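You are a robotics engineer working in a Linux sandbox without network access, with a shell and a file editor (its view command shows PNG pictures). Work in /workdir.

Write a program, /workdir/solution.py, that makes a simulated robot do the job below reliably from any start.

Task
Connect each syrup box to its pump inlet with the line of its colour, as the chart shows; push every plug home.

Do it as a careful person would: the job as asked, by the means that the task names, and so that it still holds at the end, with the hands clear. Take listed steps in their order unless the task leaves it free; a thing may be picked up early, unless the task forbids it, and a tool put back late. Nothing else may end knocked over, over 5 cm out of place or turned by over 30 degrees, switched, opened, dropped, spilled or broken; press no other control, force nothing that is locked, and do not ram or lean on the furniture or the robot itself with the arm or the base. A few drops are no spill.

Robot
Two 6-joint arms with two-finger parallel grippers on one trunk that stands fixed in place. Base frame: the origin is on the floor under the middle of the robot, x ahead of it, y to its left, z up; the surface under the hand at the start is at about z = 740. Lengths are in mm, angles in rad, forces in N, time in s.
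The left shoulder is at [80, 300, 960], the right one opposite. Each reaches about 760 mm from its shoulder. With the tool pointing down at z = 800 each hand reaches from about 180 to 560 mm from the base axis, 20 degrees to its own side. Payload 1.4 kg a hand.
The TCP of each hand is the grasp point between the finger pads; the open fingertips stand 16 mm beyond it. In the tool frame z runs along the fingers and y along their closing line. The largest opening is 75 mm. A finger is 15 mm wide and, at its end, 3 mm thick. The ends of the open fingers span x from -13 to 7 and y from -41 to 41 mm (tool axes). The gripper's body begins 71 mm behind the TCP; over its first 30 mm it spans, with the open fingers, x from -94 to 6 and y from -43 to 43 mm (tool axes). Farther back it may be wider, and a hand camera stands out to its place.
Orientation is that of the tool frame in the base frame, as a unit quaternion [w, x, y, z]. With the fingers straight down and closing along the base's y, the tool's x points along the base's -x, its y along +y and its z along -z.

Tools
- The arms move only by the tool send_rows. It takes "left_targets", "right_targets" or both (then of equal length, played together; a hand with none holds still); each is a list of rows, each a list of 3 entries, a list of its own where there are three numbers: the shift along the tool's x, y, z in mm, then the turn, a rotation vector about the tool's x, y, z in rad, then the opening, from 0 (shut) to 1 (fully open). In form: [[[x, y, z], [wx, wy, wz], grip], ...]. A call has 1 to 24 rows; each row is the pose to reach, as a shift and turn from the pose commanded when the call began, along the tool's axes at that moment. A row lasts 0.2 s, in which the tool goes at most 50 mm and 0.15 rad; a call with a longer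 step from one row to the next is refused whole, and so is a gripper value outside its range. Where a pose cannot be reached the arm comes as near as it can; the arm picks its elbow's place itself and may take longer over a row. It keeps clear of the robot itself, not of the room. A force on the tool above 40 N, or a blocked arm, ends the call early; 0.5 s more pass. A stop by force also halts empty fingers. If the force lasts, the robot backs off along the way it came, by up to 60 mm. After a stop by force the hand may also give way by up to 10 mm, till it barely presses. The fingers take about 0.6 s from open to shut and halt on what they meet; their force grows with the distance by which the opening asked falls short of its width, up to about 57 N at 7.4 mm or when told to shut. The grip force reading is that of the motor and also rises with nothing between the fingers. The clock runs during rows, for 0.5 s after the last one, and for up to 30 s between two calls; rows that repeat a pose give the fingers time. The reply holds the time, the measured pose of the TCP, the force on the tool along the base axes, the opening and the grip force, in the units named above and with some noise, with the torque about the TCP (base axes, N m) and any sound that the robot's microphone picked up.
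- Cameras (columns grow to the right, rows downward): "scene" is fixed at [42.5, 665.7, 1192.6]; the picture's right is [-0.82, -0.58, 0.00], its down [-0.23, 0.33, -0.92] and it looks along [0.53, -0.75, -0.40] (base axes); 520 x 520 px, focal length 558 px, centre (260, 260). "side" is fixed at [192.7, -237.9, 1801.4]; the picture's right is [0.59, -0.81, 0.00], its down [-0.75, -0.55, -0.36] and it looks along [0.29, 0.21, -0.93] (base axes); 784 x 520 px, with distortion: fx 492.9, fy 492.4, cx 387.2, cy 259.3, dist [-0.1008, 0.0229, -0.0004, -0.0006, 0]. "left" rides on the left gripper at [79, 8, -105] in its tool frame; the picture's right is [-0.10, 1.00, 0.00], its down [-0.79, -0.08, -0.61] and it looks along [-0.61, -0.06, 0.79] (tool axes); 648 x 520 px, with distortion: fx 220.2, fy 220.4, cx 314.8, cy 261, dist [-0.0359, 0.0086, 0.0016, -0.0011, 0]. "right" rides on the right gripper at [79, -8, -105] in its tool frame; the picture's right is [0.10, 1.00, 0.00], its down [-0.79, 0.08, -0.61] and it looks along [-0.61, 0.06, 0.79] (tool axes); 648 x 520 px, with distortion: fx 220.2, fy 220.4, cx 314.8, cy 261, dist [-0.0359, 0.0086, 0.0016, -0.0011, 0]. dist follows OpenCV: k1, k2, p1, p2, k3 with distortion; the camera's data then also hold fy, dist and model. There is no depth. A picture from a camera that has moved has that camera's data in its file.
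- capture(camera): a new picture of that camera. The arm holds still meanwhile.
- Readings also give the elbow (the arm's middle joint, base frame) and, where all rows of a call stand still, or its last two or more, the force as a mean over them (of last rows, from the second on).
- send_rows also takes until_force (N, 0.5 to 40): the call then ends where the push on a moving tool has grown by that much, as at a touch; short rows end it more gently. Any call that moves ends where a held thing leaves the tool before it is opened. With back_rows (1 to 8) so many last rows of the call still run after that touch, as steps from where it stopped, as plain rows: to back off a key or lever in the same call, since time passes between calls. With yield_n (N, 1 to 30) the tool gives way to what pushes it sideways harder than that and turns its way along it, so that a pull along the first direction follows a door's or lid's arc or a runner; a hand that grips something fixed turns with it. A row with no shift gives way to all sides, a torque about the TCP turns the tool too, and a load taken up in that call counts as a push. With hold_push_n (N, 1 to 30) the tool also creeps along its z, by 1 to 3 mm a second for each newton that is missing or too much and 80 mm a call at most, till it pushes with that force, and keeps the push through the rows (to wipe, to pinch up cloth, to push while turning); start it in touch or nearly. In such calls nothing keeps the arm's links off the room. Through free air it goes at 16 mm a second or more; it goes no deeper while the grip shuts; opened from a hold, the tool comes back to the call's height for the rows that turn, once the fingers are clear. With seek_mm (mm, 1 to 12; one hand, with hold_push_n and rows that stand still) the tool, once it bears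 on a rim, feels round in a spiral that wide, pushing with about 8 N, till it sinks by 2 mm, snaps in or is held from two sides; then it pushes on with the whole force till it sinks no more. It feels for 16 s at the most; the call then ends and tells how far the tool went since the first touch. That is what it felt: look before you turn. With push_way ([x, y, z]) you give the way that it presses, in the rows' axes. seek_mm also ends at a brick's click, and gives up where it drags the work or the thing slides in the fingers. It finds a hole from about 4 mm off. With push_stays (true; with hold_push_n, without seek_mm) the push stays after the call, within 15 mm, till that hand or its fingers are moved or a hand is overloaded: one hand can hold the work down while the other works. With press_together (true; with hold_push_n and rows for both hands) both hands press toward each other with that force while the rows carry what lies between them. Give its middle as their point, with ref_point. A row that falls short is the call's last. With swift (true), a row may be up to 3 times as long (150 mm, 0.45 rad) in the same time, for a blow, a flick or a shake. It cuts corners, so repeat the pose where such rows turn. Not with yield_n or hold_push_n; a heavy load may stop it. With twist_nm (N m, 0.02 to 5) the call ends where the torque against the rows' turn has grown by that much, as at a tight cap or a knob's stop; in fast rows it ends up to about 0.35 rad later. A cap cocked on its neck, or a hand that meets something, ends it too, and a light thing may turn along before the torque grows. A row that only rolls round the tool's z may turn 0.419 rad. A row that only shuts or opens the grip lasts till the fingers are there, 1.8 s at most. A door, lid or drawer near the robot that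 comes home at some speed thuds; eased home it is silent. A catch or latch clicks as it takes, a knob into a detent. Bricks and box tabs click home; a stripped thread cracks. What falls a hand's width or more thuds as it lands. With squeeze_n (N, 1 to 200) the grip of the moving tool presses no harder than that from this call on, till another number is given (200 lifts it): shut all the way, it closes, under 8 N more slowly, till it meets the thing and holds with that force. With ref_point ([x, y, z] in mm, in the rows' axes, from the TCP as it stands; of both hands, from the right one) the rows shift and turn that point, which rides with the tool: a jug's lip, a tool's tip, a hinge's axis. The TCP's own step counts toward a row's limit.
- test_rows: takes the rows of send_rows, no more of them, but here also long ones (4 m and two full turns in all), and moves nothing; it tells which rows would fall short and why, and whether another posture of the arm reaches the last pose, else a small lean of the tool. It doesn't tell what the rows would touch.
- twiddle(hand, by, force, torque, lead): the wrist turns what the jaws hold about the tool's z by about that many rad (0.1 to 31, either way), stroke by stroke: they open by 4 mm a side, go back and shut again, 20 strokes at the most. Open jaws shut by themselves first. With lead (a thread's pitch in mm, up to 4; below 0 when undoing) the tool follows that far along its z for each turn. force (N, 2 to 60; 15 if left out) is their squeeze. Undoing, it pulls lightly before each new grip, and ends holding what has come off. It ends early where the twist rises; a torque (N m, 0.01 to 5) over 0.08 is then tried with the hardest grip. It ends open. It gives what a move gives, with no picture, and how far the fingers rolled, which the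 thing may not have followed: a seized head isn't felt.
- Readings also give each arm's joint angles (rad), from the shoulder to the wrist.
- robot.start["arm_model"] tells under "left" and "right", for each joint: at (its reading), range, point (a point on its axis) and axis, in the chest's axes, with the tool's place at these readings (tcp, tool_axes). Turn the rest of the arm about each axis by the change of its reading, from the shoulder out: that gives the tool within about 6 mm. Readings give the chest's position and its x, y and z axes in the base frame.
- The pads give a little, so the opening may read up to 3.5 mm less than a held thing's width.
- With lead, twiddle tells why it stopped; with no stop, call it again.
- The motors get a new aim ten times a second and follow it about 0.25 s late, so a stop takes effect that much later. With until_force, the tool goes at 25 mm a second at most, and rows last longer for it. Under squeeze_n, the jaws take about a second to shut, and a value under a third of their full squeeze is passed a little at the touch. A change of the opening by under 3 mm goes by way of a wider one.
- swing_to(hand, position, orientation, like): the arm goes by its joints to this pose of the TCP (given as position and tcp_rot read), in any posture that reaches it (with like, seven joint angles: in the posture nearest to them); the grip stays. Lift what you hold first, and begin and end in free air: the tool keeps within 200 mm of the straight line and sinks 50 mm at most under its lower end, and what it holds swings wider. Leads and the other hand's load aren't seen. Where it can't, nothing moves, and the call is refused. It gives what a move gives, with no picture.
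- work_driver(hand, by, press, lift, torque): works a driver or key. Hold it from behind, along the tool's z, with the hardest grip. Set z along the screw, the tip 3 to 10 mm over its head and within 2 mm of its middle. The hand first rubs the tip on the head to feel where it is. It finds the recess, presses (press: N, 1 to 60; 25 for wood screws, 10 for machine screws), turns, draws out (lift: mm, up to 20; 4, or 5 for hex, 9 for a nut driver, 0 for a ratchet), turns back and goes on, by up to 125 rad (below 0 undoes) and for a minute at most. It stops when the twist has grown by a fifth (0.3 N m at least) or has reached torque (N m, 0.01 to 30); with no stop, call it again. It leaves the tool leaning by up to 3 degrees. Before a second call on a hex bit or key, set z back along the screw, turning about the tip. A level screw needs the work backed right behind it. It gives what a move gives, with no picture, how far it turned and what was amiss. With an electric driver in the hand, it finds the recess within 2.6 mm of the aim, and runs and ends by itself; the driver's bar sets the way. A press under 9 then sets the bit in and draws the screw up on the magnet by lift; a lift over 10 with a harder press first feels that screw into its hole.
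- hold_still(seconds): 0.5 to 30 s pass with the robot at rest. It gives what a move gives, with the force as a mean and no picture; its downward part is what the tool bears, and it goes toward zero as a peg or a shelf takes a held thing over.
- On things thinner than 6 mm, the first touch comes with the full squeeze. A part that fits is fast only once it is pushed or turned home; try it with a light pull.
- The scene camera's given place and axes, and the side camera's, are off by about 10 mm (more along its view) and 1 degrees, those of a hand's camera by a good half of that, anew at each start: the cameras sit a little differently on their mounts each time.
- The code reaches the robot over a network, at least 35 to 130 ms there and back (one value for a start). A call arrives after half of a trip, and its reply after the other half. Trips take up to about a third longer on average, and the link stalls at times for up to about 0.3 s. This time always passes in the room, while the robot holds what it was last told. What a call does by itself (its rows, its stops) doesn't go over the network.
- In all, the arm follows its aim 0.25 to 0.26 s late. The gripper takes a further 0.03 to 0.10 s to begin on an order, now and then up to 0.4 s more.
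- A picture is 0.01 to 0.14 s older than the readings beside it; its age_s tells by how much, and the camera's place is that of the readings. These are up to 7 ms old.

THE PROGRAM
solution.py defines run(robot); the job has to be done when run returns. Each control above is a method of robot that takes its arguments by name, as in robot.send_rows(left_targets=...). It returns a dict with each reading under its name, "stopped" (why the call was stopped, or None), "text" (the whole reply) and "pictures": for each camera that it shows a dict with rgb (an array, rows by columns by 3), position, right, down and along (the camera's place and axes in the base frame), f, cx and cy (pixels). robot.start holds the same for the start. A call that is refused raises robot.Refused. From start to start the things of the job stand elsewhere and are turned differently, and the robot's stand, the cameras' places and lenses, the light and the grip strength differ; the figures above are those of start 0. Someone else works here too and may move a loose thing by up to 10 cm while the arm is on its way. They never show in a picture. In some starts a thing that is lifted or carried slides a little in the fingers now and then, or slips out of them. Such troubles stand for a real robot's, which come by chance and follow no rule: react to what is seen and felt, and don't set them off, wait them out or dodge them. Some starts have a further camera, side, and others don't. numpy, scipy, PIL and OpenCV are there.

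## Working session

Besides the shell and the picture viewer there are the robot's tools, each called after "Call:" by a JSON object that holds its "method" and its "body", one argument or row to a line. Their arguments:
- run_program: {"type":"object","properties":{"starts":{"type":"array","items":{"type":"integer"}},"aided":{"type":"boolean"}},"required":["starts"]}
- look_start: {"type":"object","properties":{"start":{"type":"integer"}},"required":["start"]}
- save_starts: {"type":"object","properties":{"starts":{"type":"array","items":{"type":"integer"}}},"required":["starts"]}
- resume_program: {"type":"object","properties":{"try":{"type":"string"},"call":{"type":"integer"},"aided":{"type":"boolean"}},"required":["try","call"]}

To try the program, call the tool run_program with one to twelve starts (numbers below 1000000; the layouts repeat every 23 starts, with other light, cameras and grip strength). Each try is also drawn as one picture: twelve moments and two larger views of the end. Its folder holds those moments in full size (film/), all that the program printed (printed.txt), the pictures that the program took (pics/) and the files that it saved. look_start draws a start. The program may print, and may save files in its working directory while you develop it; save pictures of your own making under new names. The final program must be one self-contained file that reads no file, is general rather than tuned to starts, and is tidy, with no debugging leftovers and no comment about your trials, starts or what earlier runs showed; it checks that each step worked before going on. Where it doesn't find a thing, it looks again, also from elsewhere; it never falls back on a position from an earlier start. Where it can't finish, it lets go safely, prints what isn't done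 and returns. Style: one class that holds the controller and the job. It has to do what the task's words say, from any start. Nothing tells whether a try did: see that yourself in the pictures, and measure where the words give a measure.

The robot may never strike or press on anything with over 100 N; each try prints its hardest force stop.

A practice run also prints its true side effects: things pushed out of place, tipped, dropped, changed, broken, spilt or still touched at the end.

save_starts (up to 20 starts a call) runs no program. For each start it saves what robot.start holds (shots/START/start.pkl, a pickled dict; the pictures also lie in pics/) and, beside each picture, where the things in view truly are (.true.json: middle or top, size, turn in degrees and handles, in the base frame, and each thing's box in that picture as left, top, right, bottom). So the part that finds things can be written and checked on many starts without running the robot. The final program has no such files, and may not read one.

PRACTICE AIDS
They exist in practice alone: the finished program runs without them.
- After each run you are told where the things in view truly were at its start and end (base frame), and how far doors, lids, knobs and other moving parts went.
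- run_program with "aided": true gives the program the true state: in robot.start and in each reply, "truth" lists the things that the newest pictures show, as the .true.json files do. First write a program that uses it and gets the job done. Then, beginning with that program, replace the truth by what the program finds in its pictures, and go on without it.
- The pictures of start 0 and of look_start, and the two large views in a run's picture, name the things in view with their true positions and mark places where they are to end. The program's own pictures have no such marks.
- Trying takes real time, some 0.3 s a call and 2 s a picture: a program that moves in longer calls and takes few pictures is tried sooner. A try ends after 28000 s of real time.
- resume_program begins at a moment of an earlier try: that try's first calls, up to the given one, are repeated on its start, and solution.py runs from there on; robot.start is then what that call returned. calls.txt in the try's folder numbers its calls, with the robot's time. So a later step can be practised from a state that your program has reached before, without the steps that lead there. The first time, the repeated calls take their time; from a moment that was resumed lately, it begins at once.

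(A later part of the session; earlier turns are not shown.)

```bash
cd /workdir; for d in runs/040_*; do echo "$d: handle $(grep -c HANDLE $d/log.txt) pickfail $(grep -c 'PICK FAILED' $d/log.txt) insfail $(grep -c 'INSERT FAILED' $d/log.txt) tug $(grep -c ^TUG $d/log.txt) push_home $(grep -c push_home $d/log.txt) thud $(grep -c thud $d/log.txt) snap $(grep -c 'heard: snap' $d/log.txt) refused $(grep -c REFUSED $d/log.txt) noway $(grep -c 'NO WAY' $d/log.txt)"; grep -B3 -A1 STOPPED $d/log.txt | cut -c1-170; grep -A7 ^TUG $d/log.txt | cut -c1-150; done
```

```text
runs/040_start9200: handle 11 pickfail 0 insfail 0 tug 0 push_home 0 thud 0 snap 10 refused 0 noway 0
   F 6.5 [2.06 0.31 1.88] [-5.9, -0.6, 0.1] False
   F 10.0 [6.   0.38 2.8 ] [-6.3, -0.6, -3.0] False
   F 10.0 [8.51 0.45 2.48] [-9.7, 0.2, -1.1] False
#264 STOPPED stopped in row 6 (left hand): the arm was blocked; the commanded pose is now the measured one
#264   ~ heard: snap
--
   F 3.0 [0.62 0.06 0.54] [-2.6, -0.6, -0.2] False
   F 6.5 [ 2.47 -0.49  1.26] [-4.3, 0.4, -2.4] False
   F 10.0 [ 4.04 -0.42  2.3 ] [-7.8, -0.2, -2.4] False
#331 STOPPED stopped in row 6 (right hand): the arm was blocked; the commanded pose is now the measured one
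#331   ~ heard: snap
--
   F 6.5 [4.54 3.78 0.9 ] [-5.2, 2.2, -2.6] False
   F 10.0 [8.73 4.28 2.16] [-7.1, 2.8, -2.8] False
   F 10.0 [11.53  4.33  1.64] [-12.3, 3.2, -2.1] False
#366 STOPPED stopped in row 6 (right hand): the arm was blocked; the commanded pose is now the measured one
#366   ~ heard: snap
--
   F 3.0 [ 0.54 -1.15  0.61] [-1.8, 0.6, -0.7] False
   F 6.5 [1.97 0.12 1.6 ] [-5.5, 0.6, -1.2] False
   F 10.0 [5.07 0.87 2.36] [-8.6, 1.1, -2.7] False
#403 STOPPED stopped in row 6 (right hand): the arm was blocked; the commanded pose is now the measured one
#403   ~ heard: snap
runs/040_start9201: handle 11 pickfail 0 insfail 0 tug 0 push_home 0 thud 0 snap 10 refused 0 noway 0
   F 3.0 [0.86 0.13 1.05] [-2.1, 0.5, -0.8] False
   F 6.5 [2.79 0.83 1.82] [-5.7, 0.8, -2.3] False
   F 10.0 [5.86 1.56 2.84] [-8.4, 0.0, -1.8] False
#54 STOPPED stopped in row 6 (left hand): the arm was blocked; the commanded pose is now the measured one
#54   ~ heard: snap
--
   F 6.5 [2.48 2.42 2.06] [-6.6, -0.4, 0.1] False
   F 10.0 [8.44 2.91 3.12] [-9.4, 0.9, -2.3] False
   F 10.0 [9.97 3.34 3.01] [-12.5, 0.7, 0.2] False
#131 STOPPED stopped in row 6 (left hand): the arm was blocked; the commanded pose is now the measured one
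#131   ~ heard: snap
--
  peck 264 [0.  1.6] [-0.38  0.04 -0.43]
   F 3.0 [ 1.09 -0.33  0.62] [-3.5, 0.7, 0.3] False
   F 6.5 [ 2.19 -0.51  1.54] [-5.0, 1.4, -1.8] False
#267 STOPPED stopped in row 1 (left hand): the arm was blocked; the commanded pose is now the measured one
   F 10.0 [4.88 1.14 0.46] [1.2, 0.4, -1.2] False
#270 STOPPED stopped in row 8 (left hand): the arm was blocked; the commanded pose is now the measured one
#270   ~ heard: snap
--
   F 6.5 [ 3.32 -2.45  1.59] [-4.8, -0.4, -2.3] False
   F 10.0 [ 8.53 -3.16  2.62] [-7.3, -0.7, -2.5] False
   F 10.0 [10.65 -3.29  2.19] [-11.3, -2.4, -0.3] False
#307 STOPPED stopped in row 6 (left hand): the arm was blocked; the commanded pose is now the measured one
#307   ~ heard: snap
--
  peck 372 [0.  1.6] [-0.15 -1.06 -2.37]
   F 3.0 [ 0.88 -1.3  -1.32] [-3.5, 1.0, 0.9] False
   F 6.5 [3.24 0.12 0.85] [-5.2, 1.1, -0.8] False
#375 STOPPED stopped in row 1 (right hand): the arm was blocked; the commanded pose is now the measured one
   F 10.0 [ 4.77  2.36 -0.95] [-0.2, -0.4, 0.4] False
#378 STOPPED stopped in row 8 (right hand): the arm was blocked; the commanded pose is now the measured one
#378   ~ heard: snap
--
   F 10.0 [ 6.6  -1.66  3.  ] [-8.6, 2.1, -2.3] False
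   F 10.0 [11.2  -1.68  3.46] [-9.3, 0.6, -2.1] False
   F 10.0 [12.43 -1.91  2.97] [-13.0, 0.0, 0.2] False
#414 STOPPED stopped in row 6 (right hand): the arm was blocked; the commanded pose is now the measured one
#414   ~ heard: snap
runs/040_start9202: handle 11 pickfail 0 insfail 0 tug 1 push_home 0 thud 0 snap 10 refused 0 noway 0
   F 3.0 [ 0.9  -0.07  0.4 ] [-1.8, -1.2, -0.5] False
   F 6.5 [2.1  0.32 0.95] [-5.0, -1.2, -1.9] False
   F 10.0 [4.11 0.52 2.09] [-7.3, 0.9, -2.8] False
#311 STOPPED stopped in row 6 (left hand): the arm was blocked; the commanded pose is now the measured one
#311   ~ heard: snap
--
   F 10.0 [5.19 0.79 2.79] [-7.7, -0.8, -2.6] False
   F 10.0 [9.29 0.76 2.9 ] [-7.3, -0.3, -4.4] False
   F 10.0 [10.9   0.83  2.89] [-11.2, -0.8, -0.9] False
#347 STOPPED stopped in row 6 (left hand): the arm was blocked; the commanded pose is now the measured one
#347   ~ heard: snap
--
   F 3.0 [ 0.71 -0.35  0.62] [-3.7, 0.2, -0.1] False
   F 6.5 [ 2.34 -0.01  1.66] [-4.9, -0.2, -1.5] False
   F 10.0 [ 4.57 -0.24  2.36] [-9.5, 0.6, -3.1] False
#383 STOPPED stopped in row 6 (right hand): the arm was blocked; the commanded pose is now the measured one
#383   ~ heard: snap
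--
   F 6.5 [2.67 1.35 1.77] [-5.9, 0.8, -1.4] False
   F 10.0 [6.82 1.64 2.6 ] [-7.6, 0.3, -3.7] False
   F 10.0 [9.05 1.58 2.39] [-10.3, 1.5, -1.7] False
#417 STOPPED stopped in row 6 (right hand): the arm was blocked; the commanded pose is now the measured one
#417   ~ heard: snap
TUG 268 yellow [521.96 381.72 748.98]
  pinch 268 (array([514., 336., 740.]), -107, 'left', 0.0, 0.3, 0)
  pinch 270 (array([510., 338., 740.]), -105, 'left', 0.0, 0.3, 0)
  width 4.6
  corner [505.59 334.57 777.26]
  corner [406.62 334.57 777.26]
   ? red red [404. 179. 749.] 77 1.32 ('left', 1, 42) lean10 sk0 o33 direct 0.3 2.1
   ? yellow yellow [422. 399. 749.] 95 1.24 ('left', 1, 42) lean0 sk0 o33 direct 0.0 2.0
runs/040_start9203: handle 19 pickfail 3 insfail 2 tug 1 push_home 1 thud 0 snap 10 refused 0 noway 0
   F 18.0 [9.41 1.56 3.6 ] [-4.9, -0.5, 4.4] False
   hard 245 [-35.1, -2.0, 8.6] [-34.9, -3.07, 8.25] [ 6.33 -0.03  4.05] [-1.48  2.75  0.38]
   F 22.0 [9.83 1.75 3.03] [-4.8, -0.4, 4.1] False
#247 STOPPED stopped in row 8 (right hand): the force on the tool passed its limit at 40 N (the readings are from after the stop); the commanded pose is now the measured 
   hard 249 [-1.1, -0.3, 0.6] [-38.54, -2.38, 7.38] [-0.06  2.31  1.72] [-2.19  5.35  1.3 ]
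--
   F 3.0 [0.81 0.6  0.52] [-3.2, -0.1, 0.4] False
   F 6.5 [ 1.83 -0.09  1.7 ] [-4.1, -1.3, -2.3] False
   F 10.0 [ 4.57 -0.65  2.32] [-7.2, -0.4, -2.3] False
#300 STOPPED stopped in row 6 (right hand): the arm was blocked; the commanded pose is now the measured one
#300   ~ heard: snap
--
  cover 0.04
  clasp 370 ('right', 1, 42) lean10 sk0 o33 direct 0.3 -3.0 [-0.79  4.22 10.14] width 16.1
  lag 23
#377 STOPPED stopped in row 4 (right hand): the held thing left the tool; the commanded pose is now the measured one
 INSERT FAILED 379
--
   F 6.5 [2.29 0.91 1.38] [-6.4, -1.3, -1.2] False
   F 10.0 [6.4  0.99 1.94] [-6.9, -0.8, -3.1] False
   F 10.0 [8.64 0.44 2.25] [-11.1, -0.2, -1.3] False
#448 STOPPED stopped in row 6 (left hand): the arm was blocked; the commanded pose is now the measured one
#448   ~ heard: snap
TUG 541 yellow [510.99 274.46 748.95]
  pinch 541 (array([520., 230., 740.]), -83, 'left', 0.0, 0.3, 0)
  pinch 543 (array([518., 230., 740.]), -87, 'left', 0.0, 0.3, 0)
  width 3.9
  corner [515.53 223.8  775.25]
  corner [425.76 223.8  775.25]
   ? yellow yellow [437. 274. 749.] 105 1.31 ('left', 1, 42) lean0 sk-13 o35 direct 0.4 2.4
HANDLE 560 866.9 yellow yellow ('left', 1, 42) lean0 sk-13 o35 direct 0.4
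runs/040_start9205: handle 13 pickfail 0 insfail 0 tug 0 push_home 0 thud 0 snap 10 refused 0 noway 0
   F 3.0 [ 0.62 -0.36  0.23] [-3.0, -0.5, -0.7] False
   F 6.5 [ 2.36 -0.7   0.75] [-4.3, -0.6, -1.7] False
   F 10.0 [ 5.08 -1.2   1.53] [-8.4, 0.3, -2.5] False
#241 STOPPED stopped in row 6 (right hand): the arm was blocked; the commanded pose is now the measured one
#241   ~ heard: snap
--
   F 3.0 [ 0.73 -0.05 -0.3 ] [-2.9, -0.6, -1.4] False
   F 6.5 [ 2.34 -0.1   0.34] [-5.5, -0.7, -1.3] False
   F 10.0 [4.36 0.2  0.98] [-6.9, 0.5, -3.4] False
#312 STOPPED stopped in row 6 (left hand): the arm was blocked; the commanded pose is now the measured one
#312   ~ heard: snap
--
   F 6.5 [ 2.52 -0.2   1.62] [-6.2, -0.6, -0.4] False
   F 10.0 [7.55 0.01 2.63] [-7.4, 0.7, -3.5] False
   F 10.0 [8.94 0.06 2.59] [-11.2, -0.3, -1.2] False
#348 STOPPED stopped in row 6 (left hand): the arm was blocked; the commanded pose is now the measured one
#348   ~ heard: snap
runs/040_start9207: handle 10 pickfail 0 insfail 0 tug 0 push_home 0 thud 0 snap 10 refused 0 noway 0
runs/040_start9211: handle 12 pickfail 0 insfail 1 tug 0 push_home 0 thud 0 snap 10 refused 0 noway 0
   F 6.5 [1.97 0.8  1.  ] [-6.2, 0.5, 0.2] False
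   F 10.0 [ 6.02 -1.65  3.18] [-6.3, -0.8, -3.3] False
   F 10.0 [ 8.15 -1.77  3.05] [-7.2, -0.2, -2.9] False
#311 STOPPED stopped in row 6 (right hand): the arm was blocked; the commanded pose is now the measured one
#311   ~ heard: snap
--
  peck 341 [0.  1.6] [ 1.8   0.33 -0.18]
   F 3.0 [1.16 0.48 1.09] [-3.0, 0.4, 0.0] False
   F 6.5 [3.14 1.22 1.81] [-5.1, -1.1, -2.1] False
#344 STOPPED stopped in row 1 (right hand): the arm was blocked; the commanded pose is now the measured one
   F 10.0 [ 3.8  -0.08  0.64] [0.3, -0.8, -0.1] False
  peck 348 [-0.17 -0.6 ] [-1.75  1.33 -6.  ]
   F 3.0 [ 0.55  1.32 -5.24] [-1.1, -0.2, 0.3] False
   F 6.5 [ 1.42  1.76 -4.23] [-6.0, -0.5, 0.2] False
#351 STOPPED stopped in row 1 (right hand): the arm was blocked; the commanded pose is now the measured one
   F 10.0 [-0.4   0.4  -6.11] [-0.5, 0.0, -0.7] False
  peck 355 [-1.11  4.1 ] [ 1.1  -0.26  0.64]
   F 3.0 [ 0.76 -0.25  1.87] [-1.1, 0.8, -1.4] False
   F 6.5 [1.55 0.46 2.9 ] [-5.2, -1.2, -1.0] False
#358 STOPPED stopped in row 1 (right hand): the arm was blocked; the commanded pose is now the measured one
   F 10.0 [-0.09 -0.53  1.1 ] [0.2, -0.1, -0.2] False
  peck 362 [1.44 1.6 ] [ 2.17  0.56 -0.35]
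   F 3.0 [0.71 0.62 1.42] [-3.8, 0.2, 0.2] False
   F 6.5 [2.49 0.52 2.31] [-5.9, -0.1, -1.4] False
#365 STOPPED stopped in row 1 (right hand): the arm was blocked; the commanded pose is now the measured one
   F 10.0 [ 5.57 -0.09  1.14] [1.1, -0.2, -0.9] False
#368 STOPPED stopped in row 8 (right hand): the arm was blocked; the commanded pose is now the measured one
#368   ~ heard: snap
--
   F 3.0 [ 0.64 -0.22  0.49] [-2.9, -0.6, 0.2] False
   F 6.5 [1.93 0.07 1.67] [-4.7, -0.3, -2.9] False
   F 10.0 [4.12 0.62 2.98] [-7.7, 0.1, -3.9] False
#451 STOPPED stopped in row 6 (left hand): the arm was blocked; the commanded pose is now the measured one
#451   ~ heard: snap
--
  peck 480 [0.  1.6] [ 2.12 -0.14 -0.27]
   F 3.0 [0.8  0.37 0.78] [-2.1, -0.6, 0.0] False
   F 6.5 [ 1.82 -0.2   1.65] [-5.9, -0.3, -2.5] False
#483 STOPPED stopped in row 1 (left hand): the arm was blocked; the commanded pose is now the measured one
   F 10.0 [4.05 0.55 0.71] [0.9, -0.3, -1.1] False
#486 STOPPED stopped in row 8 (left hand): the arm was blocked; the commanded pose is now the measured one
#486   ~ heard: snap
--
   F 10.0 [5.77 3.6  3.49] [-7.4, 0.3, -1.9] False
   F 10.0 [9.4  3.73 3.23] [-8.5, -0.6, -2.4] False
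   F 10.0 [10.98  3.65  3.12] [-12.5, 0.7, -0.2] False
#540 STOPPED stopped in row 6 (right hand): the arm was blocked; the commanded pose is now the measured one
#540   ~ heard: snap
runs/040_start9214: handle 12 pickfail 0 insfail 1 tug 0 push_home 0 thud 0 snap 10 refused 0 noway 0
   F 6.5 [ 1.61 -0.5   0.97] [-5.9, 0.8, -0.6] False
   F 10.0 [ 5.75 -2.32  2.03] [-7.1, 0.4, -3.0] False
   F 10.0 [ 8.38 -1.86  1.83] [-12.1, -0.2, -1.6] False
#332 STOPPED stopped in row 6 (left hand): the arm was blocked; the commanded pose is now the measured one
#332   ~ heard: snap
--
   F 3.0 [ 0.4  -0.67  1.24] [-3.3, 0.5, -0.1] False
   F 6.5 [ 2.12 -0.55  2.03] [-4.8, 0.5, -1.6] False
   F 10.0 [3.84 0.66 2.63] [-7.7, 0.7, -2.7] False
#365 STOPPED stopped in row 6 (right hand): the arm was blocked; the commanded pose is now the measured one
#365   ~ heard: snap
--
   F 6.5 [2.3  0.   1.54] [-5.9, 1.7, -1.1] False
   F 10.0 [7.4  0.19 1.87] [-8.3, 0.5, -2.7] False
   F 10.0 [9.1  0.28 2.04] [-12.7, 1.1, -0.9] False
#407 STOPPED stopped in row 6 (right hand): the arm was blocked; the commanded pose is now the measured one
#407   ~ heard: snap
runs/040_start9215: handle 12 pickfail 1 insfail 0 tug 1 push_home 0 thud 0 snap 10 refused 0 noway 0
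   F 6.5 [ 2.12 -0.62  0.03] [-5.3, 0.0, -1.7] False
   F 10.0 [ 5.74 -2.    0.76] [-5.7, -1.1, -5.8] False
   F 10.0 [ 8.35 -2.12  0.61] [-8.7, 0.8, -2.2] False
#357 STOPPED stopped in row 6 (left hand): the arm was blocked; the commanded pose is now the measured one
#357   ~ heard: snap
--
   F 3.0 [ 0.83  0.66 -0.09] [-3.2, 0.8, -0.5] False
   F 6.5 [1.77 0.69 0.98] [-5.6, 1.3, -1.9] False
   F 10.0 [4.56 0.5  1.68] [-8.9, -0.4, -1.8] False
#443 STOPPED stopped in row 6 (right hand): the arm was blocked; the commanded pose is now the measured one
#443   ~ heard: snap
--
   F 6.5 [3.86 0.47 1.18] [-6.6, 1.3, 0.4] False
   F 10.0 [7.61 0.43 1.81] [-10.6, 0.5, 0.5] False
   F 10.0 [8.49 0.44 1.71] [-13.5, 1.5, 2.4] False
#484 STOPPED stopped in row 6 (right hand): the arm was blocked; the commanded pose is now the measured one
#484   ~ heard: snap
TUG 399 orange [ 489.97 -253.02  749.03]
  pinch 399 (array([364., 106., 740.]), -55, 'right', 0.0, 0, 0)
  pinch 402 (array([368., 104., 740.]), -55, 'right', 0.0, 0, 0)
  width 4.2
  corner [367.71  98.19 780.86]
  corner [301.41 154.82 780.86]
   ? orange orange [ 472. -206.  749.] -69 1.32 ('right', 1, 42) lean20 sk0 o33 direct 0.7 1.2
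   ? green green [ 338. -286.  749.] -84 1.34 ('right', 1, 42) lean0 sk0 o33 direct 0.0 6.9
runs/040_start9218: handle 12 pickfail 0 insfail 1 tug 0 push_home 0 thud 0 snap 10 refused 0 noway 0
  peck 303 [0.  1.6] [ 0.77  0.73 -0.99]
   F 3.0 [1.03 1.53 0.35] [-4.0, 3.2, 0.7] False
   F 6.5 [2.23 1.52 1.14] [-5.0, 3.7, -0.2] False
#306 STOPPED stopped in row 1 (right hand): the arm was blocked; the commanded pose is now the measured one
   F 10.0 [ 1.32  2.22 -0.65] [-0.9, -0.4, -0.1] False
--
  peck 311 [-0.48 -0.6 ] [-1.57 -0.95 -5.38]
   F 3.0 [ 0.44 -1.85 -4.37] [-3.6, 2.4, 0.3] False
   F 6.5 [ 1.79 -0.57 -3.57] [-6.7, 2.8, -0.4] False
#314 STOPPED stopped in row 1 (right hand): the arm was blocked; the commanded pose is now the measured one
   F 10.0 [-0.21  0.98 -6.01] [-0.5, 0.3, -0.5] False
  peck 318 [0.27 4.1 ] [ 0.1  -0.85  1.32]
   F 3.0 [ 0.62 -0.45  2.36] [-4.1, 1.7, -0.4] False
   F 6.5 [1.73 0.77 3.6 ] [-6.2, 2.7, -1.2] False
#321 STOPPED stopped in row 1 (right hand): the arm was blocked; the commanded pose is now the measured one
   F 10.0 [-0.33  0.92  1.41] [-1.0, 0.4, -0.5] False
  peck 325 [2.79 1.6 ] [ 1.09  0.91 -0.7 ]
   F 3.0 [0.72 0.65 0.31] [-3.4, 2.9, 0.2] False
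   F 6.5 [1.8  2.9  1.33] [-6.3, 3.6, -0.3] False
#328 STOPPED stopped in row 1 (right hand): the arm was blocked; the commanded pose is now the measured one
   F 10.0 [ 0.24  2.97 -0.83] [0.2, 1.5, -0.2] False
  peck 332 [-0.64  1.6 ] [-1.13 -1.77 -2.62]
   F 3.0 [ 0.91 -1.79 -1.56] [-2.8, 1.9, -0.8] False
   F 6.5 [ 1.98 -0.   -0.74] [-6.7, 2.2, -1.1] False
#335 STOPPED stopped in row 1 (right hand): the arm was blocked; the commanded pose is now the measured one
   F 10.0 [-0.51  1.44 -3.06] [1.5, 1.1, -0.2] False
--
  peck 344 [0.  1.6] [ 2.62  0.8  -1.24]
   F 3.0 [1.04 1.65 0.27] [-3.0, 2.0, -0.2] False
   F 6.5 [2.23 1.42 1.32] [-4.4, 2.3, -2.7] False
#347 STOPPED stopped in row 1 (right hand): the arm was blocked; the commanded pose is now the measured one
   F 10.0 [ 2.03  1.27 -0.67] [-0.5, -0.3, 0.1] False
--
  peck 356 [-1.97 -1.4 ] [ 0.13  1.13 -3.83]
   F 3.0 [ 0.76  1.75 -2.7 ] [-8.6, 3.3, 5.8] False
   F 6.5 [ 1.96  2.58 -1.66] [-12.2, 2.8, 6.8] False
#359 STOPPED stopped in row 1 (right hand): the arm was blocked; the commanded pose is now the measured one
   F 10.0 [ 2.31  1.38 -2.72] [0.0, -0.4, 0.2] False
  peck 363 [-0.17  4.6 ] [-1.41 -0.38 -2.04]
   F 3.0 [ 0.52 -0.55 -0.97] [-1.8, 2.4, 0.1] False
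   F 6.5 [ 2.59  1.3  -0.53] [-5.8, 2.7, -0.2] False
#366 STOPPED stopped in row 1 (right hand): the arm was blocked; the commanded pose is now the measured one
   F 10.0 [ 1.08  1.55 -2.85] [0.5, 0.4, -0.9] False
  peck 370 [-1.89  4.6 ] [-0.53 -1.93 -0.38]
   F 3.0 [ 1.   -1.8   0.68] [-2.5, 2.0, -0.9] False
   F 6.5 [ 2.08 -0.18  1.6 ] [-6.9, 2.6, 0.6] False
#373 STOPPED stopped in row 1 (right hand): the arm was blocked; the commanded pose is now the measured one
   F 10.0 [-0.3  -0.24 -0.61] [0.1, 1.1, 0.5] False
--
HANDLE 388 566.8 blue blue ('right', 1, 42) lean0 sk-13 o35 direct 0.4
 look_for 390 0.24 [(array([-1.48, -5.06, -0.11]), -58, np.float64(1.31), np.float64(0.69))]
  cover 0.0
#393 STOPPED stopped in row 7 (right hand): the force on the tool passed its limit at 40 N (the readings are from after the stop); the commanded pose is now the measured 
  clasp 396 ('right', 1, 42) lean0 sk-13 o35 direct 0.4 -3.0 [-1.01 -3.38  7.07] width 16.2
--
   F 6.5 [ 2.35 -0.97  1.47] [-7.0, -0.3, 0.5] False
   F 10.0 [ 7.46 -1.05  2.92] [-7.8, -0.9, -2.2] False
   F 10.0 [ 9.07 -1.25  2.59] [-12.0, -1.2, 0.6] False
#419 STOPPED stopped in row 6 (right hand): the arm was blocked; the commanded pose is now the measured one
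#419   ~ heard: snap
--
HANDLE 430 622.0 orange orange ('right', 1, 42) lean0 sk0 o33 direct 0.0
 look_for 432 0.06 [(array([ 1.28, -0.72, -0.4 ]), -30, np.float64(1.25), np.float64(0.6))]
  cover 0.0
#436 STOPPED stopped in row 1 (right hand): the force on the tool passed its limit at 40 N (the readings are from after the stop); the commanded pose is now the measured 
  clasp 439 ('right', 1, 42) lean0 sk0 o33 direct 0.0 -3.0 [-0.13 -2.89  5.67] width 16.5
--
  peck 449 [0.  1.6] [ 2.07  0.45 -0.44]
   F 3.0 [0.76 0.51 1.22] [-2.7, 0.8, -1.1] False
   F 6.5 [1.79 1.13 2.32] [-3.6, 0.1, -2.9] False
#452 STOPPED stopped in row 1 (right hand): the arm was blocked; the commanded pose is now the measured one
   F 10.0 [ 0.41 -0.02  0.39] [-0.6, 0.0, -0.9] False
  peck 456 [-0.24 -0.6 ] [ 1.56  0.11 -0.29]
   F 3.0 [0.78 0.84 0.99] [-4.7, -0.4, 0.5] False
   F 6.5 [2.34 1.36 2.02] [-7.6, -0.2, 0.4] False
#459 STOPPED stopped in row 1 (right hand): the arm was blocked; the commanded pose is now the measured one
   F 10.0 [ 5.01 -0.19  0.71] [0.3, -0.8, -1.3] False
--
   F 6.5 [2.3  1.12 2.58] [-5.5, 0.9, -2.1] False
   F 10.0 [7.08 1.6  3.36] [-6.7, 0.1, -3.9] False
   F 10.0 [9.93 1.77 3.27] [-11.7, 0.0, -2.1] False
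#493 STOPPED stopped in row 6 (left hand): the arm was blocked; the commanded pose is now the measured one
#493   ~ heard: snap
--
  peck 525 [0.  1.6] [-1.29  0.9  -0.36]
   F 3.0 [0.6  1.11 0.69] [-9.8, 4.2, 6.1] False
   F 6.5 [1.54 2.71 1.93] [-11.4, 3.3, 5.6] False
#528 STOPPED stopped in row 1 (right hand): the arm was blocked; the commanded pose is now the measured one
   F 10.0 [2.92 1.49 0.97] [0.2, -0.4, -0.1] False
--
  peck 537 [-0.41  4.1 ] [-0.52 -0.28  0.83]
   F 3.0 [ 0.76 -0.16  1.89] [-3.0, 2.7, -1.0] False
   F 6.5 [2.19 1.31 2.99] [-6.1, 3.1, -0.5] False
#540 STOPPED stopped in row 1 (right hand): the arm was blocked; the commanded pose is now the measured one
   F 10.0 [0.07 2.02 0.51] [-0.1, 0.6, -0.5] False
  peck 544 [1.89 1.6 ] [ 1.63  0.89 -0.57]
   F 3.0 [1.03 1.37 1.12] [-2.1, 2.3, -0.5] False
   F 6.5 [2.27 2.34 1.73] [-5.8, 2.9, -1.8] False
#547 STOPPED stopped in row 1 (right hand): the arm was blocked; the commanded pose is now the measured one
   F 10.0 [ 1.82  1.28 -0.27] [0.3, 0.2, -1.2] False
  peck 551 [-1.23  1.6 ] [-1.33 -0.27 -1.91]
   F 3.0 [ 0.66  0.25 -1.31] [-4.9, 2.7, 2.6] False
   F 6.5 [2.1  0.88 0.36] [-6.5, 4.4, 2.4] False
#554 STOPPED stopped in row 1 (right hand): the arm was blocked; the commanded pose is now the measured one
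   F 10.0 [ 3.2   1.11 -0.32] [0.3, 0.9, -0.9] False
--
  peck 564 [0.  1.6] [ 2.61  1.12 -0.49]
   F 3.0 [1.09 1.69 1.  ] [-3.6, 2.8, -0.2] False
   F 6.5 [2.9  2.78 2.08] [-6.5, 3.7, -1.2] False
#567 STOPPED stopped in row 1 (right hand): the arm was blocked; the commanded pose is now the measured one
   F 10.0 [5.29 1.53 0.32] [0.7, 0.5, -2.0] False
#570 STOPPED stopped in row 8 (right hand): the arm was blocked; the commanded pose is now the measured one
#570   ~ heard: snap
runs/040_start9219: handle 12 pickfail 0 insfail 0 tug 0 push_home 0 thud 0 snap 10 refused 0 noway 0
   F 3.0 [ 0.55 -0.32  0.3 ] [-3.0, -0.8, -0.6] False
   F 6.5 [ 1.71 -0.69  0.94] [-5.5, -0.6, -2.2] False
   F 10.0 [ 4.15 -0.08  1.8 ] [-7.2, -1.5, -3.6] False
#280 STOPPED stopped in row 6 (left hand): the arm was blocked; the commanded pose is now the measured one
#280   ~ heard: snap
--
   F 3.0 [0.72 0.46 0.03] [-2.6, 0.5, -1.4] False
   F 6.5 [2.08 0.45 1.18] [-3.3, 0.3, -2.7] False
   F 10.0 [4.37 0.96 2.15] [-6.7, 0.1, -3.0] False
#381 STOPPED stopped in row 6 (right hand): the arm was blocked; the commanded pose is now the measured one
#381   ~ heard: snap
runs/040_start9222: handle 11 pickfail 0 insfail 0 tug 0 push_home 0 thud 0 snap 10 refused 0 noway 0
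   F 3.0 [ 0.9  -0.01  0.72] [-3.4, -0.3, -0.3] False
   F 6.5 [2.13 0.13 1.4 ] [-7.4, -0.6, 1.7] False
   F 10.0 [4.9  0.48 2.56] [-5.8, 0.7, -3.4] False
#53 STOPPED stopped in row 6 (left hand): the arm was blocked; the commanded pose is now the measured one
#53   ~ heard: snap
--
   F 3.0 [0.74 0.38 0.3 ] [-5.0, 0.7, -0.1] False
   F 6.5 [2.26 0.72 1.27] [-6.5, 0.4, -1.8] False
   F 10.0 [4.38 1.15 1.99] [-7.0, 0.1, -3.2] False
#166 STOPPED stopped in row 6 (left hand): the arm was blocked; the commanded pose is now the measured one
#166   ~ heard: snap
--
   F 3.0 [ 0.63 -0.75  0.87] [-2.0, 0.7, -1.0] False
   F 6.5 [ 2.07 -0.91  1.77] [-4.2, 1.0, -0.9] False
   F 10.0 [ 5.29 -0.98  2.64] [-9.2, -0.1, -2.1] False
#272 STOPPED stopped in row 6 (left hand): the arm was blocked; the commanded pose is now the measured one
#272   ~ heard: snap
--
   F 6.5 [ 2.64 -0.45  1.66] [-5.9, 0.9, -0.7] False
   F 10.0 [ 8.13 -0.41  2.22] [-6.9, -0.1, -2.8] False
   F 10.0 [ 9.7 -0.3  2.1] [-11.6, -0.6, -0.4] False
#401 STOPPED stopped in row 6 (right hand): the arm was blocked; the commanded pose is now the measured one
#401   ~ heard: snap
```

```bash
cd /workdir && cat parts/2vision.py
```

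```text
    # ---------------------------------------------------------------- pictures

    def snap(self, arm):
        """A new picture from a hand camera, turned upright, with its colour maps."""
        picture = self.robot.capture(camera=arm.name)["pictures"][arm.name]
        rgb = np.asarray(picture["rgb"])[::-1, ::-1].astype(np.float32)
        size = np.array(rgb.shape[1::-1])
        view = Record(
            arm=arm, joints=arm.joints, opening=self.reading[arm.name + "_opening"], size=size,
            focal=np.array([picture["f"], picture.get("fy", picture["f"])]),
            centre=size - 1 - np.array([picture["cx"], picture["cy"]]),
            lens=np.array(picture.get("dist", np.zeros(5))) * [1, 1, -1, -1, 1])
        self.place_camera(view)
        self.mask_view(view)
        if arm.gains is None:
            arm.gains = self.balance(view, rgb)
        view.rgb = rgb * arm.gains
        view.maps = self.colour_maps(view.rgb, np.clip((rgb[..., 0] - 238) / 14, 0, 1))
        return view

    def balance(self, view, rgb):
        """A camera's gains that give the table under its hand a standard colour."""
        spots = np.mgrid[0:150:5, -150:150:5, 0:1].reshape(3, -1).T + [*view.tool[0][:2], TABLE]
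        colours = self.sample(rgb, self.project(view, spots)) + 1
        unclipped = colours[colours[:, 0] <= max(240, np.percentile(colours[:, 0], 20))]
        tint = np.median(unclipped / unclipped[:, 2:], axis=0)
        return np.float32(TABLE_COLOUR / (tint * np.percentile(colours[:, 2], 75)))

    @staticmethod
    def colour_maps(rgb, glare):
        """How well each pixel fits each colour, from 0 to 1."""
        def above(excess, blur):
            return np.clip(excess / blur + 0.5, 0, 1)

        smooth = cv2.GaussianBlur(rgb, (0, 0), 0.6)
        hue, saturation, value = cv2.split(cv2.cvtColor(smooth, cv2.COLOR_RGB2HSV))
        maps = {}
        for colour, (middle, tolerance, least) in COLOURS.items():
            if colour in ("orange", "yellow"):  # overexposure turns them greener
                middle, tolerance = middle + 5 * glare, tolerance + 4 * glare
            if colour == "orange":  # where it is as dim as cardboard it has to be purer
                least = np.clip(least + (200 - value) / 220, least, 0.73)
            maps[colour] = (above(tolerance - np.abs((hue - middle + 180) % 360 - 180), 3)
                            * above(saturation - least, 0.1) * above(value - 25, 15))
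        near = np.ones((9, 9))
        grey = maps["grey"] = smooth.min(axis=2)
        maps["pale"] = np.log((grey + 12) ** 2 / (value + 12))
        maps["white"] = above(0.36 - saturation, 0.12)
        maps["bright"] = above(grey / (cv2.dilate(grey, near) + 1) - 0.7, 0.3)
        maps["dark"] = above(0.68 - value / (cv2.dilate(value, near) + 1), 0.3)
        return maps

    def place_camera(self, view):
        arm = view.arm
        mount = self.state[arm.slot][7:]
        position, turn, view.pivots, view.hinges = self.forward(
            arm, view.joints + self.offsets(arm, view.joints))
        view.tool = position, turn
        view.eye = position + turn @ (arm.camera[0] + mount[:3])
        view.axes = turn @ self.turn(mount[3:]) @ arm.camera[1]

    @staticmethod
    def project(view, points):
        """Pixels of points; those out of sight fall outside the picture."""
        local = (points - view.eye) @ view.axes
        depth = np.maximum(local[..., 2], 0.4 * np.hypot(local[..., 0], local[..., 1]) + 1e-6)
        x, y = local[..., 0] / depth, local[..., 1] / depth
        k1, k2, p1, p2, k3 = view.lens
        r = x * x + y * y
        gain = 1 + r * (k1 + r * (k2 + r * k3))
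        bent = np.stack([x * gain + 2 * p1 * x * y + p2 * (r + 2 * x * x),
                         y * gain + 2 * p2 * x * y + p1 * (r + 2 * y * y)], -1)
        return bent * view.focal + view.centre

    @staticmethod
    def rays(view, pixels):
        bent = (np.reshape(pixels, (-1, 1, 2)) - view.centre) / view.focal
        flat = cv2.undistortPoints(bent, np.eye(3), view.lens).reshape(-1, 2)
        return np.c_[flat, np.ones(len(flat))] @ view.axes.T

    def on_level(self, view, pixels, height):
        rays = self.rays(view, pixels)
        return view.eye + rays * (height - view.eye[2]) / np.minimum(rays[:, 2:], -1e-3)

    @staticmethod
    def sample(image, pixels, outside=0.0):
        shape = pixels.shape[:-1]
        values = cv2.remap(image, pixels.reshape(shape[0], -1, 2).astype(np.float32), None,
                           cv2.INTER_LINEAR, borderValue=(outside,) * 3)
        return values.reshape(shape + image.shape[2:])

    @staticmethod
    def finger_outline(opening, side):
        """A finger's outer edge, its end and its inner front edge, in the tool frame."""
        lines = ([(5.7, 2.8, 15), (5.7, 7.55, -11.5), (5.7, 20.4, -42)],
                 [(5.2, 0.4, 16), (5.2, 1.4, 16)],
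                 [(-16.1, 0.2, 5), (-50.4, 2.2, -35)])
        return [(np.array(line) + Y * opening / 2) * [1, side, 1] for line in lines]

    def cover(self, view, solids):
        """The pixels that convex solids cover, each given by its corners."""
        mask = np.zeros(view.size[::-1], np.float32)
        for corners in solids:
            if np.max((corners - view.eye) @ view.axes[:, 2]) > 30:
                pixels = np.rint(self.project(view, corners)).astype(np.int32)
                cv2.fillConvexPoly(mask, cv2.convexHull(pixels), 1.0)
        return mask

    def plug_corners(self, centre, axis):
        aside = self.unit(np.cross(Z, axis))
        spokes = SPOKES[:, 1:] @ [aside, np.cross(axis, aside)]
        return centre + np.vstack([along * axis + radius * spokes for along, radius in (
            (BARREL_END, BARREL_RADIUS), (-BARREL_END, BARREL_RADIUS), (FERRULE_END - 10, 3))])

    def mask_view(self, view):
        """Notes the pixels that the camera's own gripper covers, and plugs off the table."""
        position, turn = view.tool
        parts = [np.array(list(itertools.product((-90, 8), (-46, 46), (-62, -190))), float)]
        for side in (1, -1):
            root = np.array([(8, 31, -62), (8, 31, -78), (8, 2, -62), (-90, 2, -71),
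                             (-90, 28, -71), (5.7, 0, 16), (-8, 0, 13), (5.7, 7.5, -11.5)])
            outer, end, inner = self.finger_outline(view.opening, side)
            parts += [(root + Y * view.opening / 2) * [1, side, 1],
                      np.vstack([outer[:2], end, inner])]
        hand = self.cover(view, [position + part @ turn.T for part in parts])
        plugs = [self.seat(port) for port in self.ports if port.done]
        if view.arm.held:
            plugs.append((position + turn @ view.arm.held.centre, turn @ view.arm.held.axis))
        raised = self.cover(view, [self.plug_corners(*plug) for plug in plugs])
        view.hand = cv2.dilate(hand, np.ones((5, 5)))
        view.hidden = np.maximum(view.hand, cv2.dilate(raised, np.ones((3, 3))))

    def in_sight(self, view, points, mask):
        return self.sample(mask, self.project(view, points), 1.0) < 0.5

    def find_edges(self, view, inside, points, along, outward, reach):
        """Looks across a model outline for the place where the map called inside ends.

        Gives the pixels found, the outline's normals in the picture, and which are sure.
        """
        pixels = self.project(view, points)
        normals = self.unit((self.project(view, points + 0.1 * along) - pixels)[:, ::-1] * [1, -1])
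        out = self.project(view, points + 0.1 * outward) - pixels
        normals *= np.sign(np.sum(out * normals, axis=1, keepdims=True))
        steps = np.arange(-reach - 2, reach + 2.01, 0.5)
        across = pixels[:, None] + steps[:, None] * normals[:, None]
        rgb, member = self.sample(view.rgb, across), self.sample(view.maps[inside], across)
        slope = np.linalg.norm(rgb[:, 4:] + rgb[:, 3:-1] - rgb[:, 1:-3] - rgb[:, :-4], axis=2) / 2
        before, middle, after = slope[:, 1:-3], slope[:, 2:-2], slope[:, 3:-1]
        drop = (member[:, :-8] - member[:, 8:]) * (middle >= np.maximum(before, after))
        score = drop * np.sqrt(middle) * np.exp(-0.5 * (steps[4:-4] / reach) ** 2)
        best = np.arange(len(points)), score.argmax(axis=1)
        bend = np.minimum(before - 2 * middle + after, -1e-6)[best]
        shift = steps[4:-4][best[1]] + 0.25 * np.clip((before - after)[best] / bend, -1, 1)
        found = pixels + shift[:, None] * normals
        framed = np.all((found > 3) & (found < view.size - 4), axis=1)
        return found, normals, framed & (drop[best] > 0.4) & (middle[best] > 7)

    def misfit(self, view, points, found, normals):
        """Distances from found edges in pixels, and their change with the points' places."""
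        probes = self.project(view, points + 0.01 * np.array([0 * X, X, Y, Z])[:, None])
        distances = np.sum((probes - found) * normals, axis=2)
        return distances[0], (distances[1:] - distances[0]).T / 0.01

    # ------------------------------------------------------------- calibration

    def front(self, name):
        """The foot of a front's middle, and its axes: x leads into the box or pump."""
        x, y, heading = self.state[self.slots[name]]
        return np.array([x, y, TABLE]), self.turn(heading * Z)

    def socket(self, name, index=2):
        """A socket's mouth and the way into it; the pump's count from the left."""
        foot, axes = self.front(name)
        return foot + axes @ [0, INLET_PITCH * (2 - index), SOCKET_HEIGHT], axes[:, 0]

    def seat(self, port):
        """Centre and axis of the barrel of a plug that is home."""
        mouth, way = self.socket(port.front, port.index)
        return mouth - BARREL_END * way, way

    @staticmethod
    def front_outline(name):
        """Rings and label of a front in its own axes: (map, points, outward directions)."""
        if name == "pump":
            rings = [12 * SPOKES + [0, INLET_PITCH * i, SOCKET_HEIGHT] for i in range(-2, 3)]
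            return [("bright", np.vstack(rings), np.vstack([SPOKES] * 5))]
        label = np.vstack([np.linspace((0, -50, 128.3), (0, 50, 128.3), 20),
                           np.linspace((0, -50, 90.4), (0, 50, 90.4), 20),
                           np.linspace((0, 54.3, 95), (0, 54.3, 124), 8),
                           np.linspace((0, -54.3, 95), (0, -54.3, 124), 8)])
        return [("white", 14.4 * SPOKES + SOCKET_HEIGHT * Z, SPOKES),
                (name, label, np.repeat([Z, -Z, Y, -Y], [20, 20, 8, 8], axis=0))]

    def match_front(self, view, name, reach):
        foot, axes = self.front(name)
        rows, expected = [np.zeros((0, 7))], 0
        for inside, local, outward in self.front_outline(name):
            points = foot + local @ axes.T
            shown = self.in_sight(view, points, view.hidden)
            shown &= np.linalg.norm(points - view.eye, axis=1) < SIGHT
            shown &= self.unit(points - view.eye) @ axes[:, 0] > 0.25
            if shown.any():
                found, normals, sure = self.find_edges(
                    view, inside, points, np.cross(outward, X) @ axes.T, outward @ axes.T, reach)
                rows.append(np.c_[local, found, normals][sure & shown])
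                expected += shown.sum()
        return Record(name=name, rows=np.vstack(rows), expected=expected)

    def match_fronts(self, view, names, reach):
        self.mask_view(view)
        return [self.match_front(view, name, reach) for name in sorted(names)]

    def match_fingers(self, view, reach):
        position, turn = view.tool
        rows = []
        for side in (1, -1):
            lines = self.finger_outline(view.opening, side)
            for line, outward, count in zip(lines, (side * Y, Z, -side * Y), (14, 3, 14)):
                for a, b in zip(line, line[1:]):
                    local = np.linspace(a, b, count)
                    found, normals, sure = self.find_edges(
                        view, "dark", position + local @ turn.T, turn @ self.unit(b - a),
                        turn @ outward, reach)
                    rows.append(np.c_[local, found, normals][sure])
        return Record(name="fingers", rows=np.vstack(rows), expected=90)

    def equations(self, view, match):
        """A match's misfit and its change with the calibration and the joints' slack."""
        origin, axes = view.tool if match.name == "fingers" else self.front(match.name)
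        points = origin + match.rows[:, :3] @ axes.T
        misfit, rates = self.misfit(view, points, match.rows[:, 3:5], match.rows[:, 5:])
        table = np.zeros((len(points), len(self.state) + 6))
        own = table[:, view.arm.slot]
        own[:, 7:10] = -rates @ view.tool[1]
        own[:, 10:] = np.cross(rates, points - view.eye) @ view.tool[1]
        if match.name != "fingers":
            for j in range(6):
                own[:, j] = np.cross(rates, points - view.pivots[j]) @ view.hinges[j]
            own[:, 6] = own[:, 1] * self.reach_of(view.arm, view.joints)
            table[:, -6:] = own[:, :6]
            table[:, self.slots[match.name]] = np.c_[rates[:, :2],
                                                     np.cross(points - origin, rates)[:, 2]]
        return misfit, table

    def adjust(self, view, rounds):
        """One robust Kalman update of the calibration from a picture.

        Each round is a function that matches the model anew and the misfit to allow in it.
        Gives the names of the matches that fit in the end, and of those that do not.
        """
        arm, count = view.arm, len(self.state)
        prior = np.r_[self.state, np.zeros(6)]
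        stiffness = np.zeros((count + 6, count + 6))
        stiffness[:count, :count] = np.linalg.inv(self.spread)
        stiffness[count:, count:] = np.diag(JOINT_SLACK ** -2)
        for matcher, allowed in rounds:
            matches = [match for match in matcher() if match.expected]
            for _ in range(2):
                now = np.r_[self.state, arm.slack]
                normal, pull = stiffness.copy(), stiffness @ (prior - now)
                for match in matches:
                    match.misfit, table = self.equations(view, match)
                    weighted = table.T / (1 + (match.misfit / allowed) ** 2) ** 2 / 0.4 ** 2
                    normal += weighted @ table
                    pull -= weighted @ match.misfit
                now += np.linalg.solve(normal, pull)
                self.state, arm.slack = now[:count], now[count:]
                self.place_camera(view)
        self.spread = np.linalg.inv(normal)[:count, :count]
        good = {m.name for m in matches if np.sum(np.abs(m.misfit) < 0.5) > 0.5 * m.expected}
        return good, {m.name for m in matches} - good

    def calibrate_mount(self, view):
        """Finds how the camera sits on its gripper from the open fingers in its picture."""
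        saved = self.state.copy(), self.spread
        outlines = [self.finger_outline(view.opening, side) for side in (1, -1)]
        inner, outer = [], []
        for side, (edge, end, front) in zip((1, -1), outlines):
            for line, outward in ((edge[:2], side * Y), (edge[1:], side * Y), (front, -side * Y)):
                inner += list(np.linspace(*line, 8) - 1.5 * outward)
                outer += list(np.linspace(*line, 8) + 2.5 * outward)
        shifts = np.array(list(itertools.product(np.arange(-18, 18.1, 1.5), repeat=3)))
        shade = np.log(view.rgb.max(axis=2) + 10)
        dark, light = (self.sample(shade, self.project(
            view, view.tool[0] + (np.array(points) - shifts[:, None]) @ view.tool[1].T))
            for points in (inner, outer))
        self.state[view.arm.slot][7:10] += shifts[np.clip(light - dark, -0.5, 0.5).sum(1).argmax()]
        self.place_camera(view)
        good, _ = self.adjust(view, [(lambda r=r: [self.match_fingers(view, r)], r / 2)
                                     for r in (4, 3, 2)])
        if not good:
            self.state, self.spread = saved
        self.place_camera(view)
        self.mask_view(view)
        return bool(good)

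    def blobs(self, view, image, height):
        """Places at a height where a colour is as thick as a plug, thickest first."""
        grid = GRID + height * Z
        shares = self.sample(image, self.project(view, grid))
        thick = cv2.GaussianBlur(shares, (0, 0), 7 / GRID_STEP)
        peaks = (thick == cv2.dilate(thick, np.ones((13, 13)))) & (thick > 0.42)
        return grid[peaks][np.argsort(-thick[peaks])]

    def find_mouths(self, view):
        """Places of sockets: of dark holes in pale rings, and behind the plugs that are home."""
        grey = np.log(view.maps["grey"] + 10)
        pit = cv2.GaussianBlur(grey, (0, 0), 3.0) - cv2.GaussianBlur(grey, (0, 0), 1.2)
        peaks = (pit == cv2.dilate(pit, np.ones((7, 7)))) & (pit > 0.08) & (view.hidden == 0)
        holes = self.on_level(view, np.argwhere(peaks)[:, ::-1] * 1.0, TABLE + SOCKET_HEIGHT)
        hole, ring, beyond = (
            np.percentile(self.sample(grey, self.project(view, holes[:, None] + radius * SPOKES)),
                          share, axis=1) for radius, share in ((0, 50), (8.5, 15), (18.5, 70)))
        mouths = list(holes[(ring > beyond + 0.2) & (ring > hole + 0.15)])
        for port in self.ports:
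            if port.done:
                seat, way = self.seat(port)
                barrels = self.blobs(view, view.maps[port.colour], SOCKET_HEIGHT)
                mouths += list(barrels[np.linalg.norm(barrels - seat, axis=1) < 55][:2]
                               + BARREL_END * way)
        return np.array([mouth for mouth in mouths if np.linalg.norm(mouth - view.eye) < SIGHT])

    def find_rings(self, view):
        """Pixels of the sockets seen from above: {front: [(index, pixel), ...]}."""
        mouths = self.find_mouths(view)
        if not len(mouths):
            return {}
        pixels = self.project(view, mouths)
        label = np.array(list(itertools.product([0], range(-40, 41, 10), range(48, 82, 4))))
        rings = {}
        for colour in COLOURS:
            share = self.sample(view.maps[colour],
                                self.project(view, mouths[:, None] + label)).mean(axis=1)
            if share.max() > 0.3:
                rings[colour] = [(2, pixels[share.argmax()])]
        for first, last in itertools.permutations(mouths, 2):
            span = first - last
            if abs(span[1] / (4 * INLET_PITCH) - 1) < 0.25 and abs(span[0]) < 80:
                gaps = np.linalg.norm(np.linspace(first, last, 5)[:, None] - mouths, axis=2)
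                if gaps.min(axis=1).max() < 8:
                    rings["pump"] = list(enumerate(pixels[gaps.argmin(axis=1)]))
        return rings

    def loosen(self, name, shift, turn):
        """Allows for a front having moved by about that much."""
        self.spread = self.spread.copy()
        self.spread[self.slots[name], self.slots[name]] += np.diag([shift, shift, turn]) ** 2

    def register(self, view, names, rings):
        """Fits the calibration to the fronts in a picture, leaving out those that do not fit.

        Those in rings are sought there, the others where they were. Gives those that fit.
        """
        names = names | set(rings)
        saved = self.state, self.spread, view.arm.slack
        while True:
            self.state, self.spread, view.arm.slack = saved[0].copy(), *saved[1:]
            self.place_camera(view)
            anchors = [self.anchor(view, name, rings[name]) for name in rings if name in names]
            rounds = [(lambda: anchors, 100.0)] * (2 if anchors else 0)
            rounds += [(lambda r=r: self.match_fronts(view, names, r), r / 2)
                       for r in (6, 4, 2.5, 1.5)]
            good, bad = self.adjust(view, rounds)
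            if not bad:
                self.found |= good
                return good
            names -= bad

    def anchor(self, view, name, rings):
        """A match of a front's ring centres; the front is put there if it is new or has moved."""
        pixels = np.array([pixel for _, pixel in rings])
        places = self.on_level(view, pixels, TABLE + SOCKET_HEIGHT)
        gap = np.linalg.norm(places - [self.socket(name, i)[0] for i, _ in rings], axis=1).max()
        doubt = 500 * np.sqrt(np.trace(self.spread[view.arm.slot, view.arm.slot][:6, :6]))
        if name not in self.found or name != "pump" and (view.seen or gap > 12 + doubt):
            self.state[self.slots[name]] = *places.mean(axis=0)[:2], 0.0
            self.loosen(name, 50, 0.2)
        elif view.seen:
            self.loosen(name, gap, gap / 100)
        rows = [[0, INLET_PITCH * (2 - index), SOCKET_HEIGHT, *pixel, *normal]
                for index, pixel in rings for normal in np.eye(2)]
        return Record(name=name, rows=np.array(rows), expected=len(rows))

    def look(self, arm, search=False):
        """Takes a picture and calibrates by it; with search it also finds new and moved fronts."""
        view = self.snap(arm)
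        saved = self.state, self.spread
        view.seen = self.register(view, self.found, {})
        rings = self.find_rings(view) if search else {}
        rings = {name: pixels for name, pixels in rings.items() if name not in view.seen}
        if rings:
            self.state, self.spread = saved
            view.seen = self.register(view, view.seen or self.found, rings)
        return view
```

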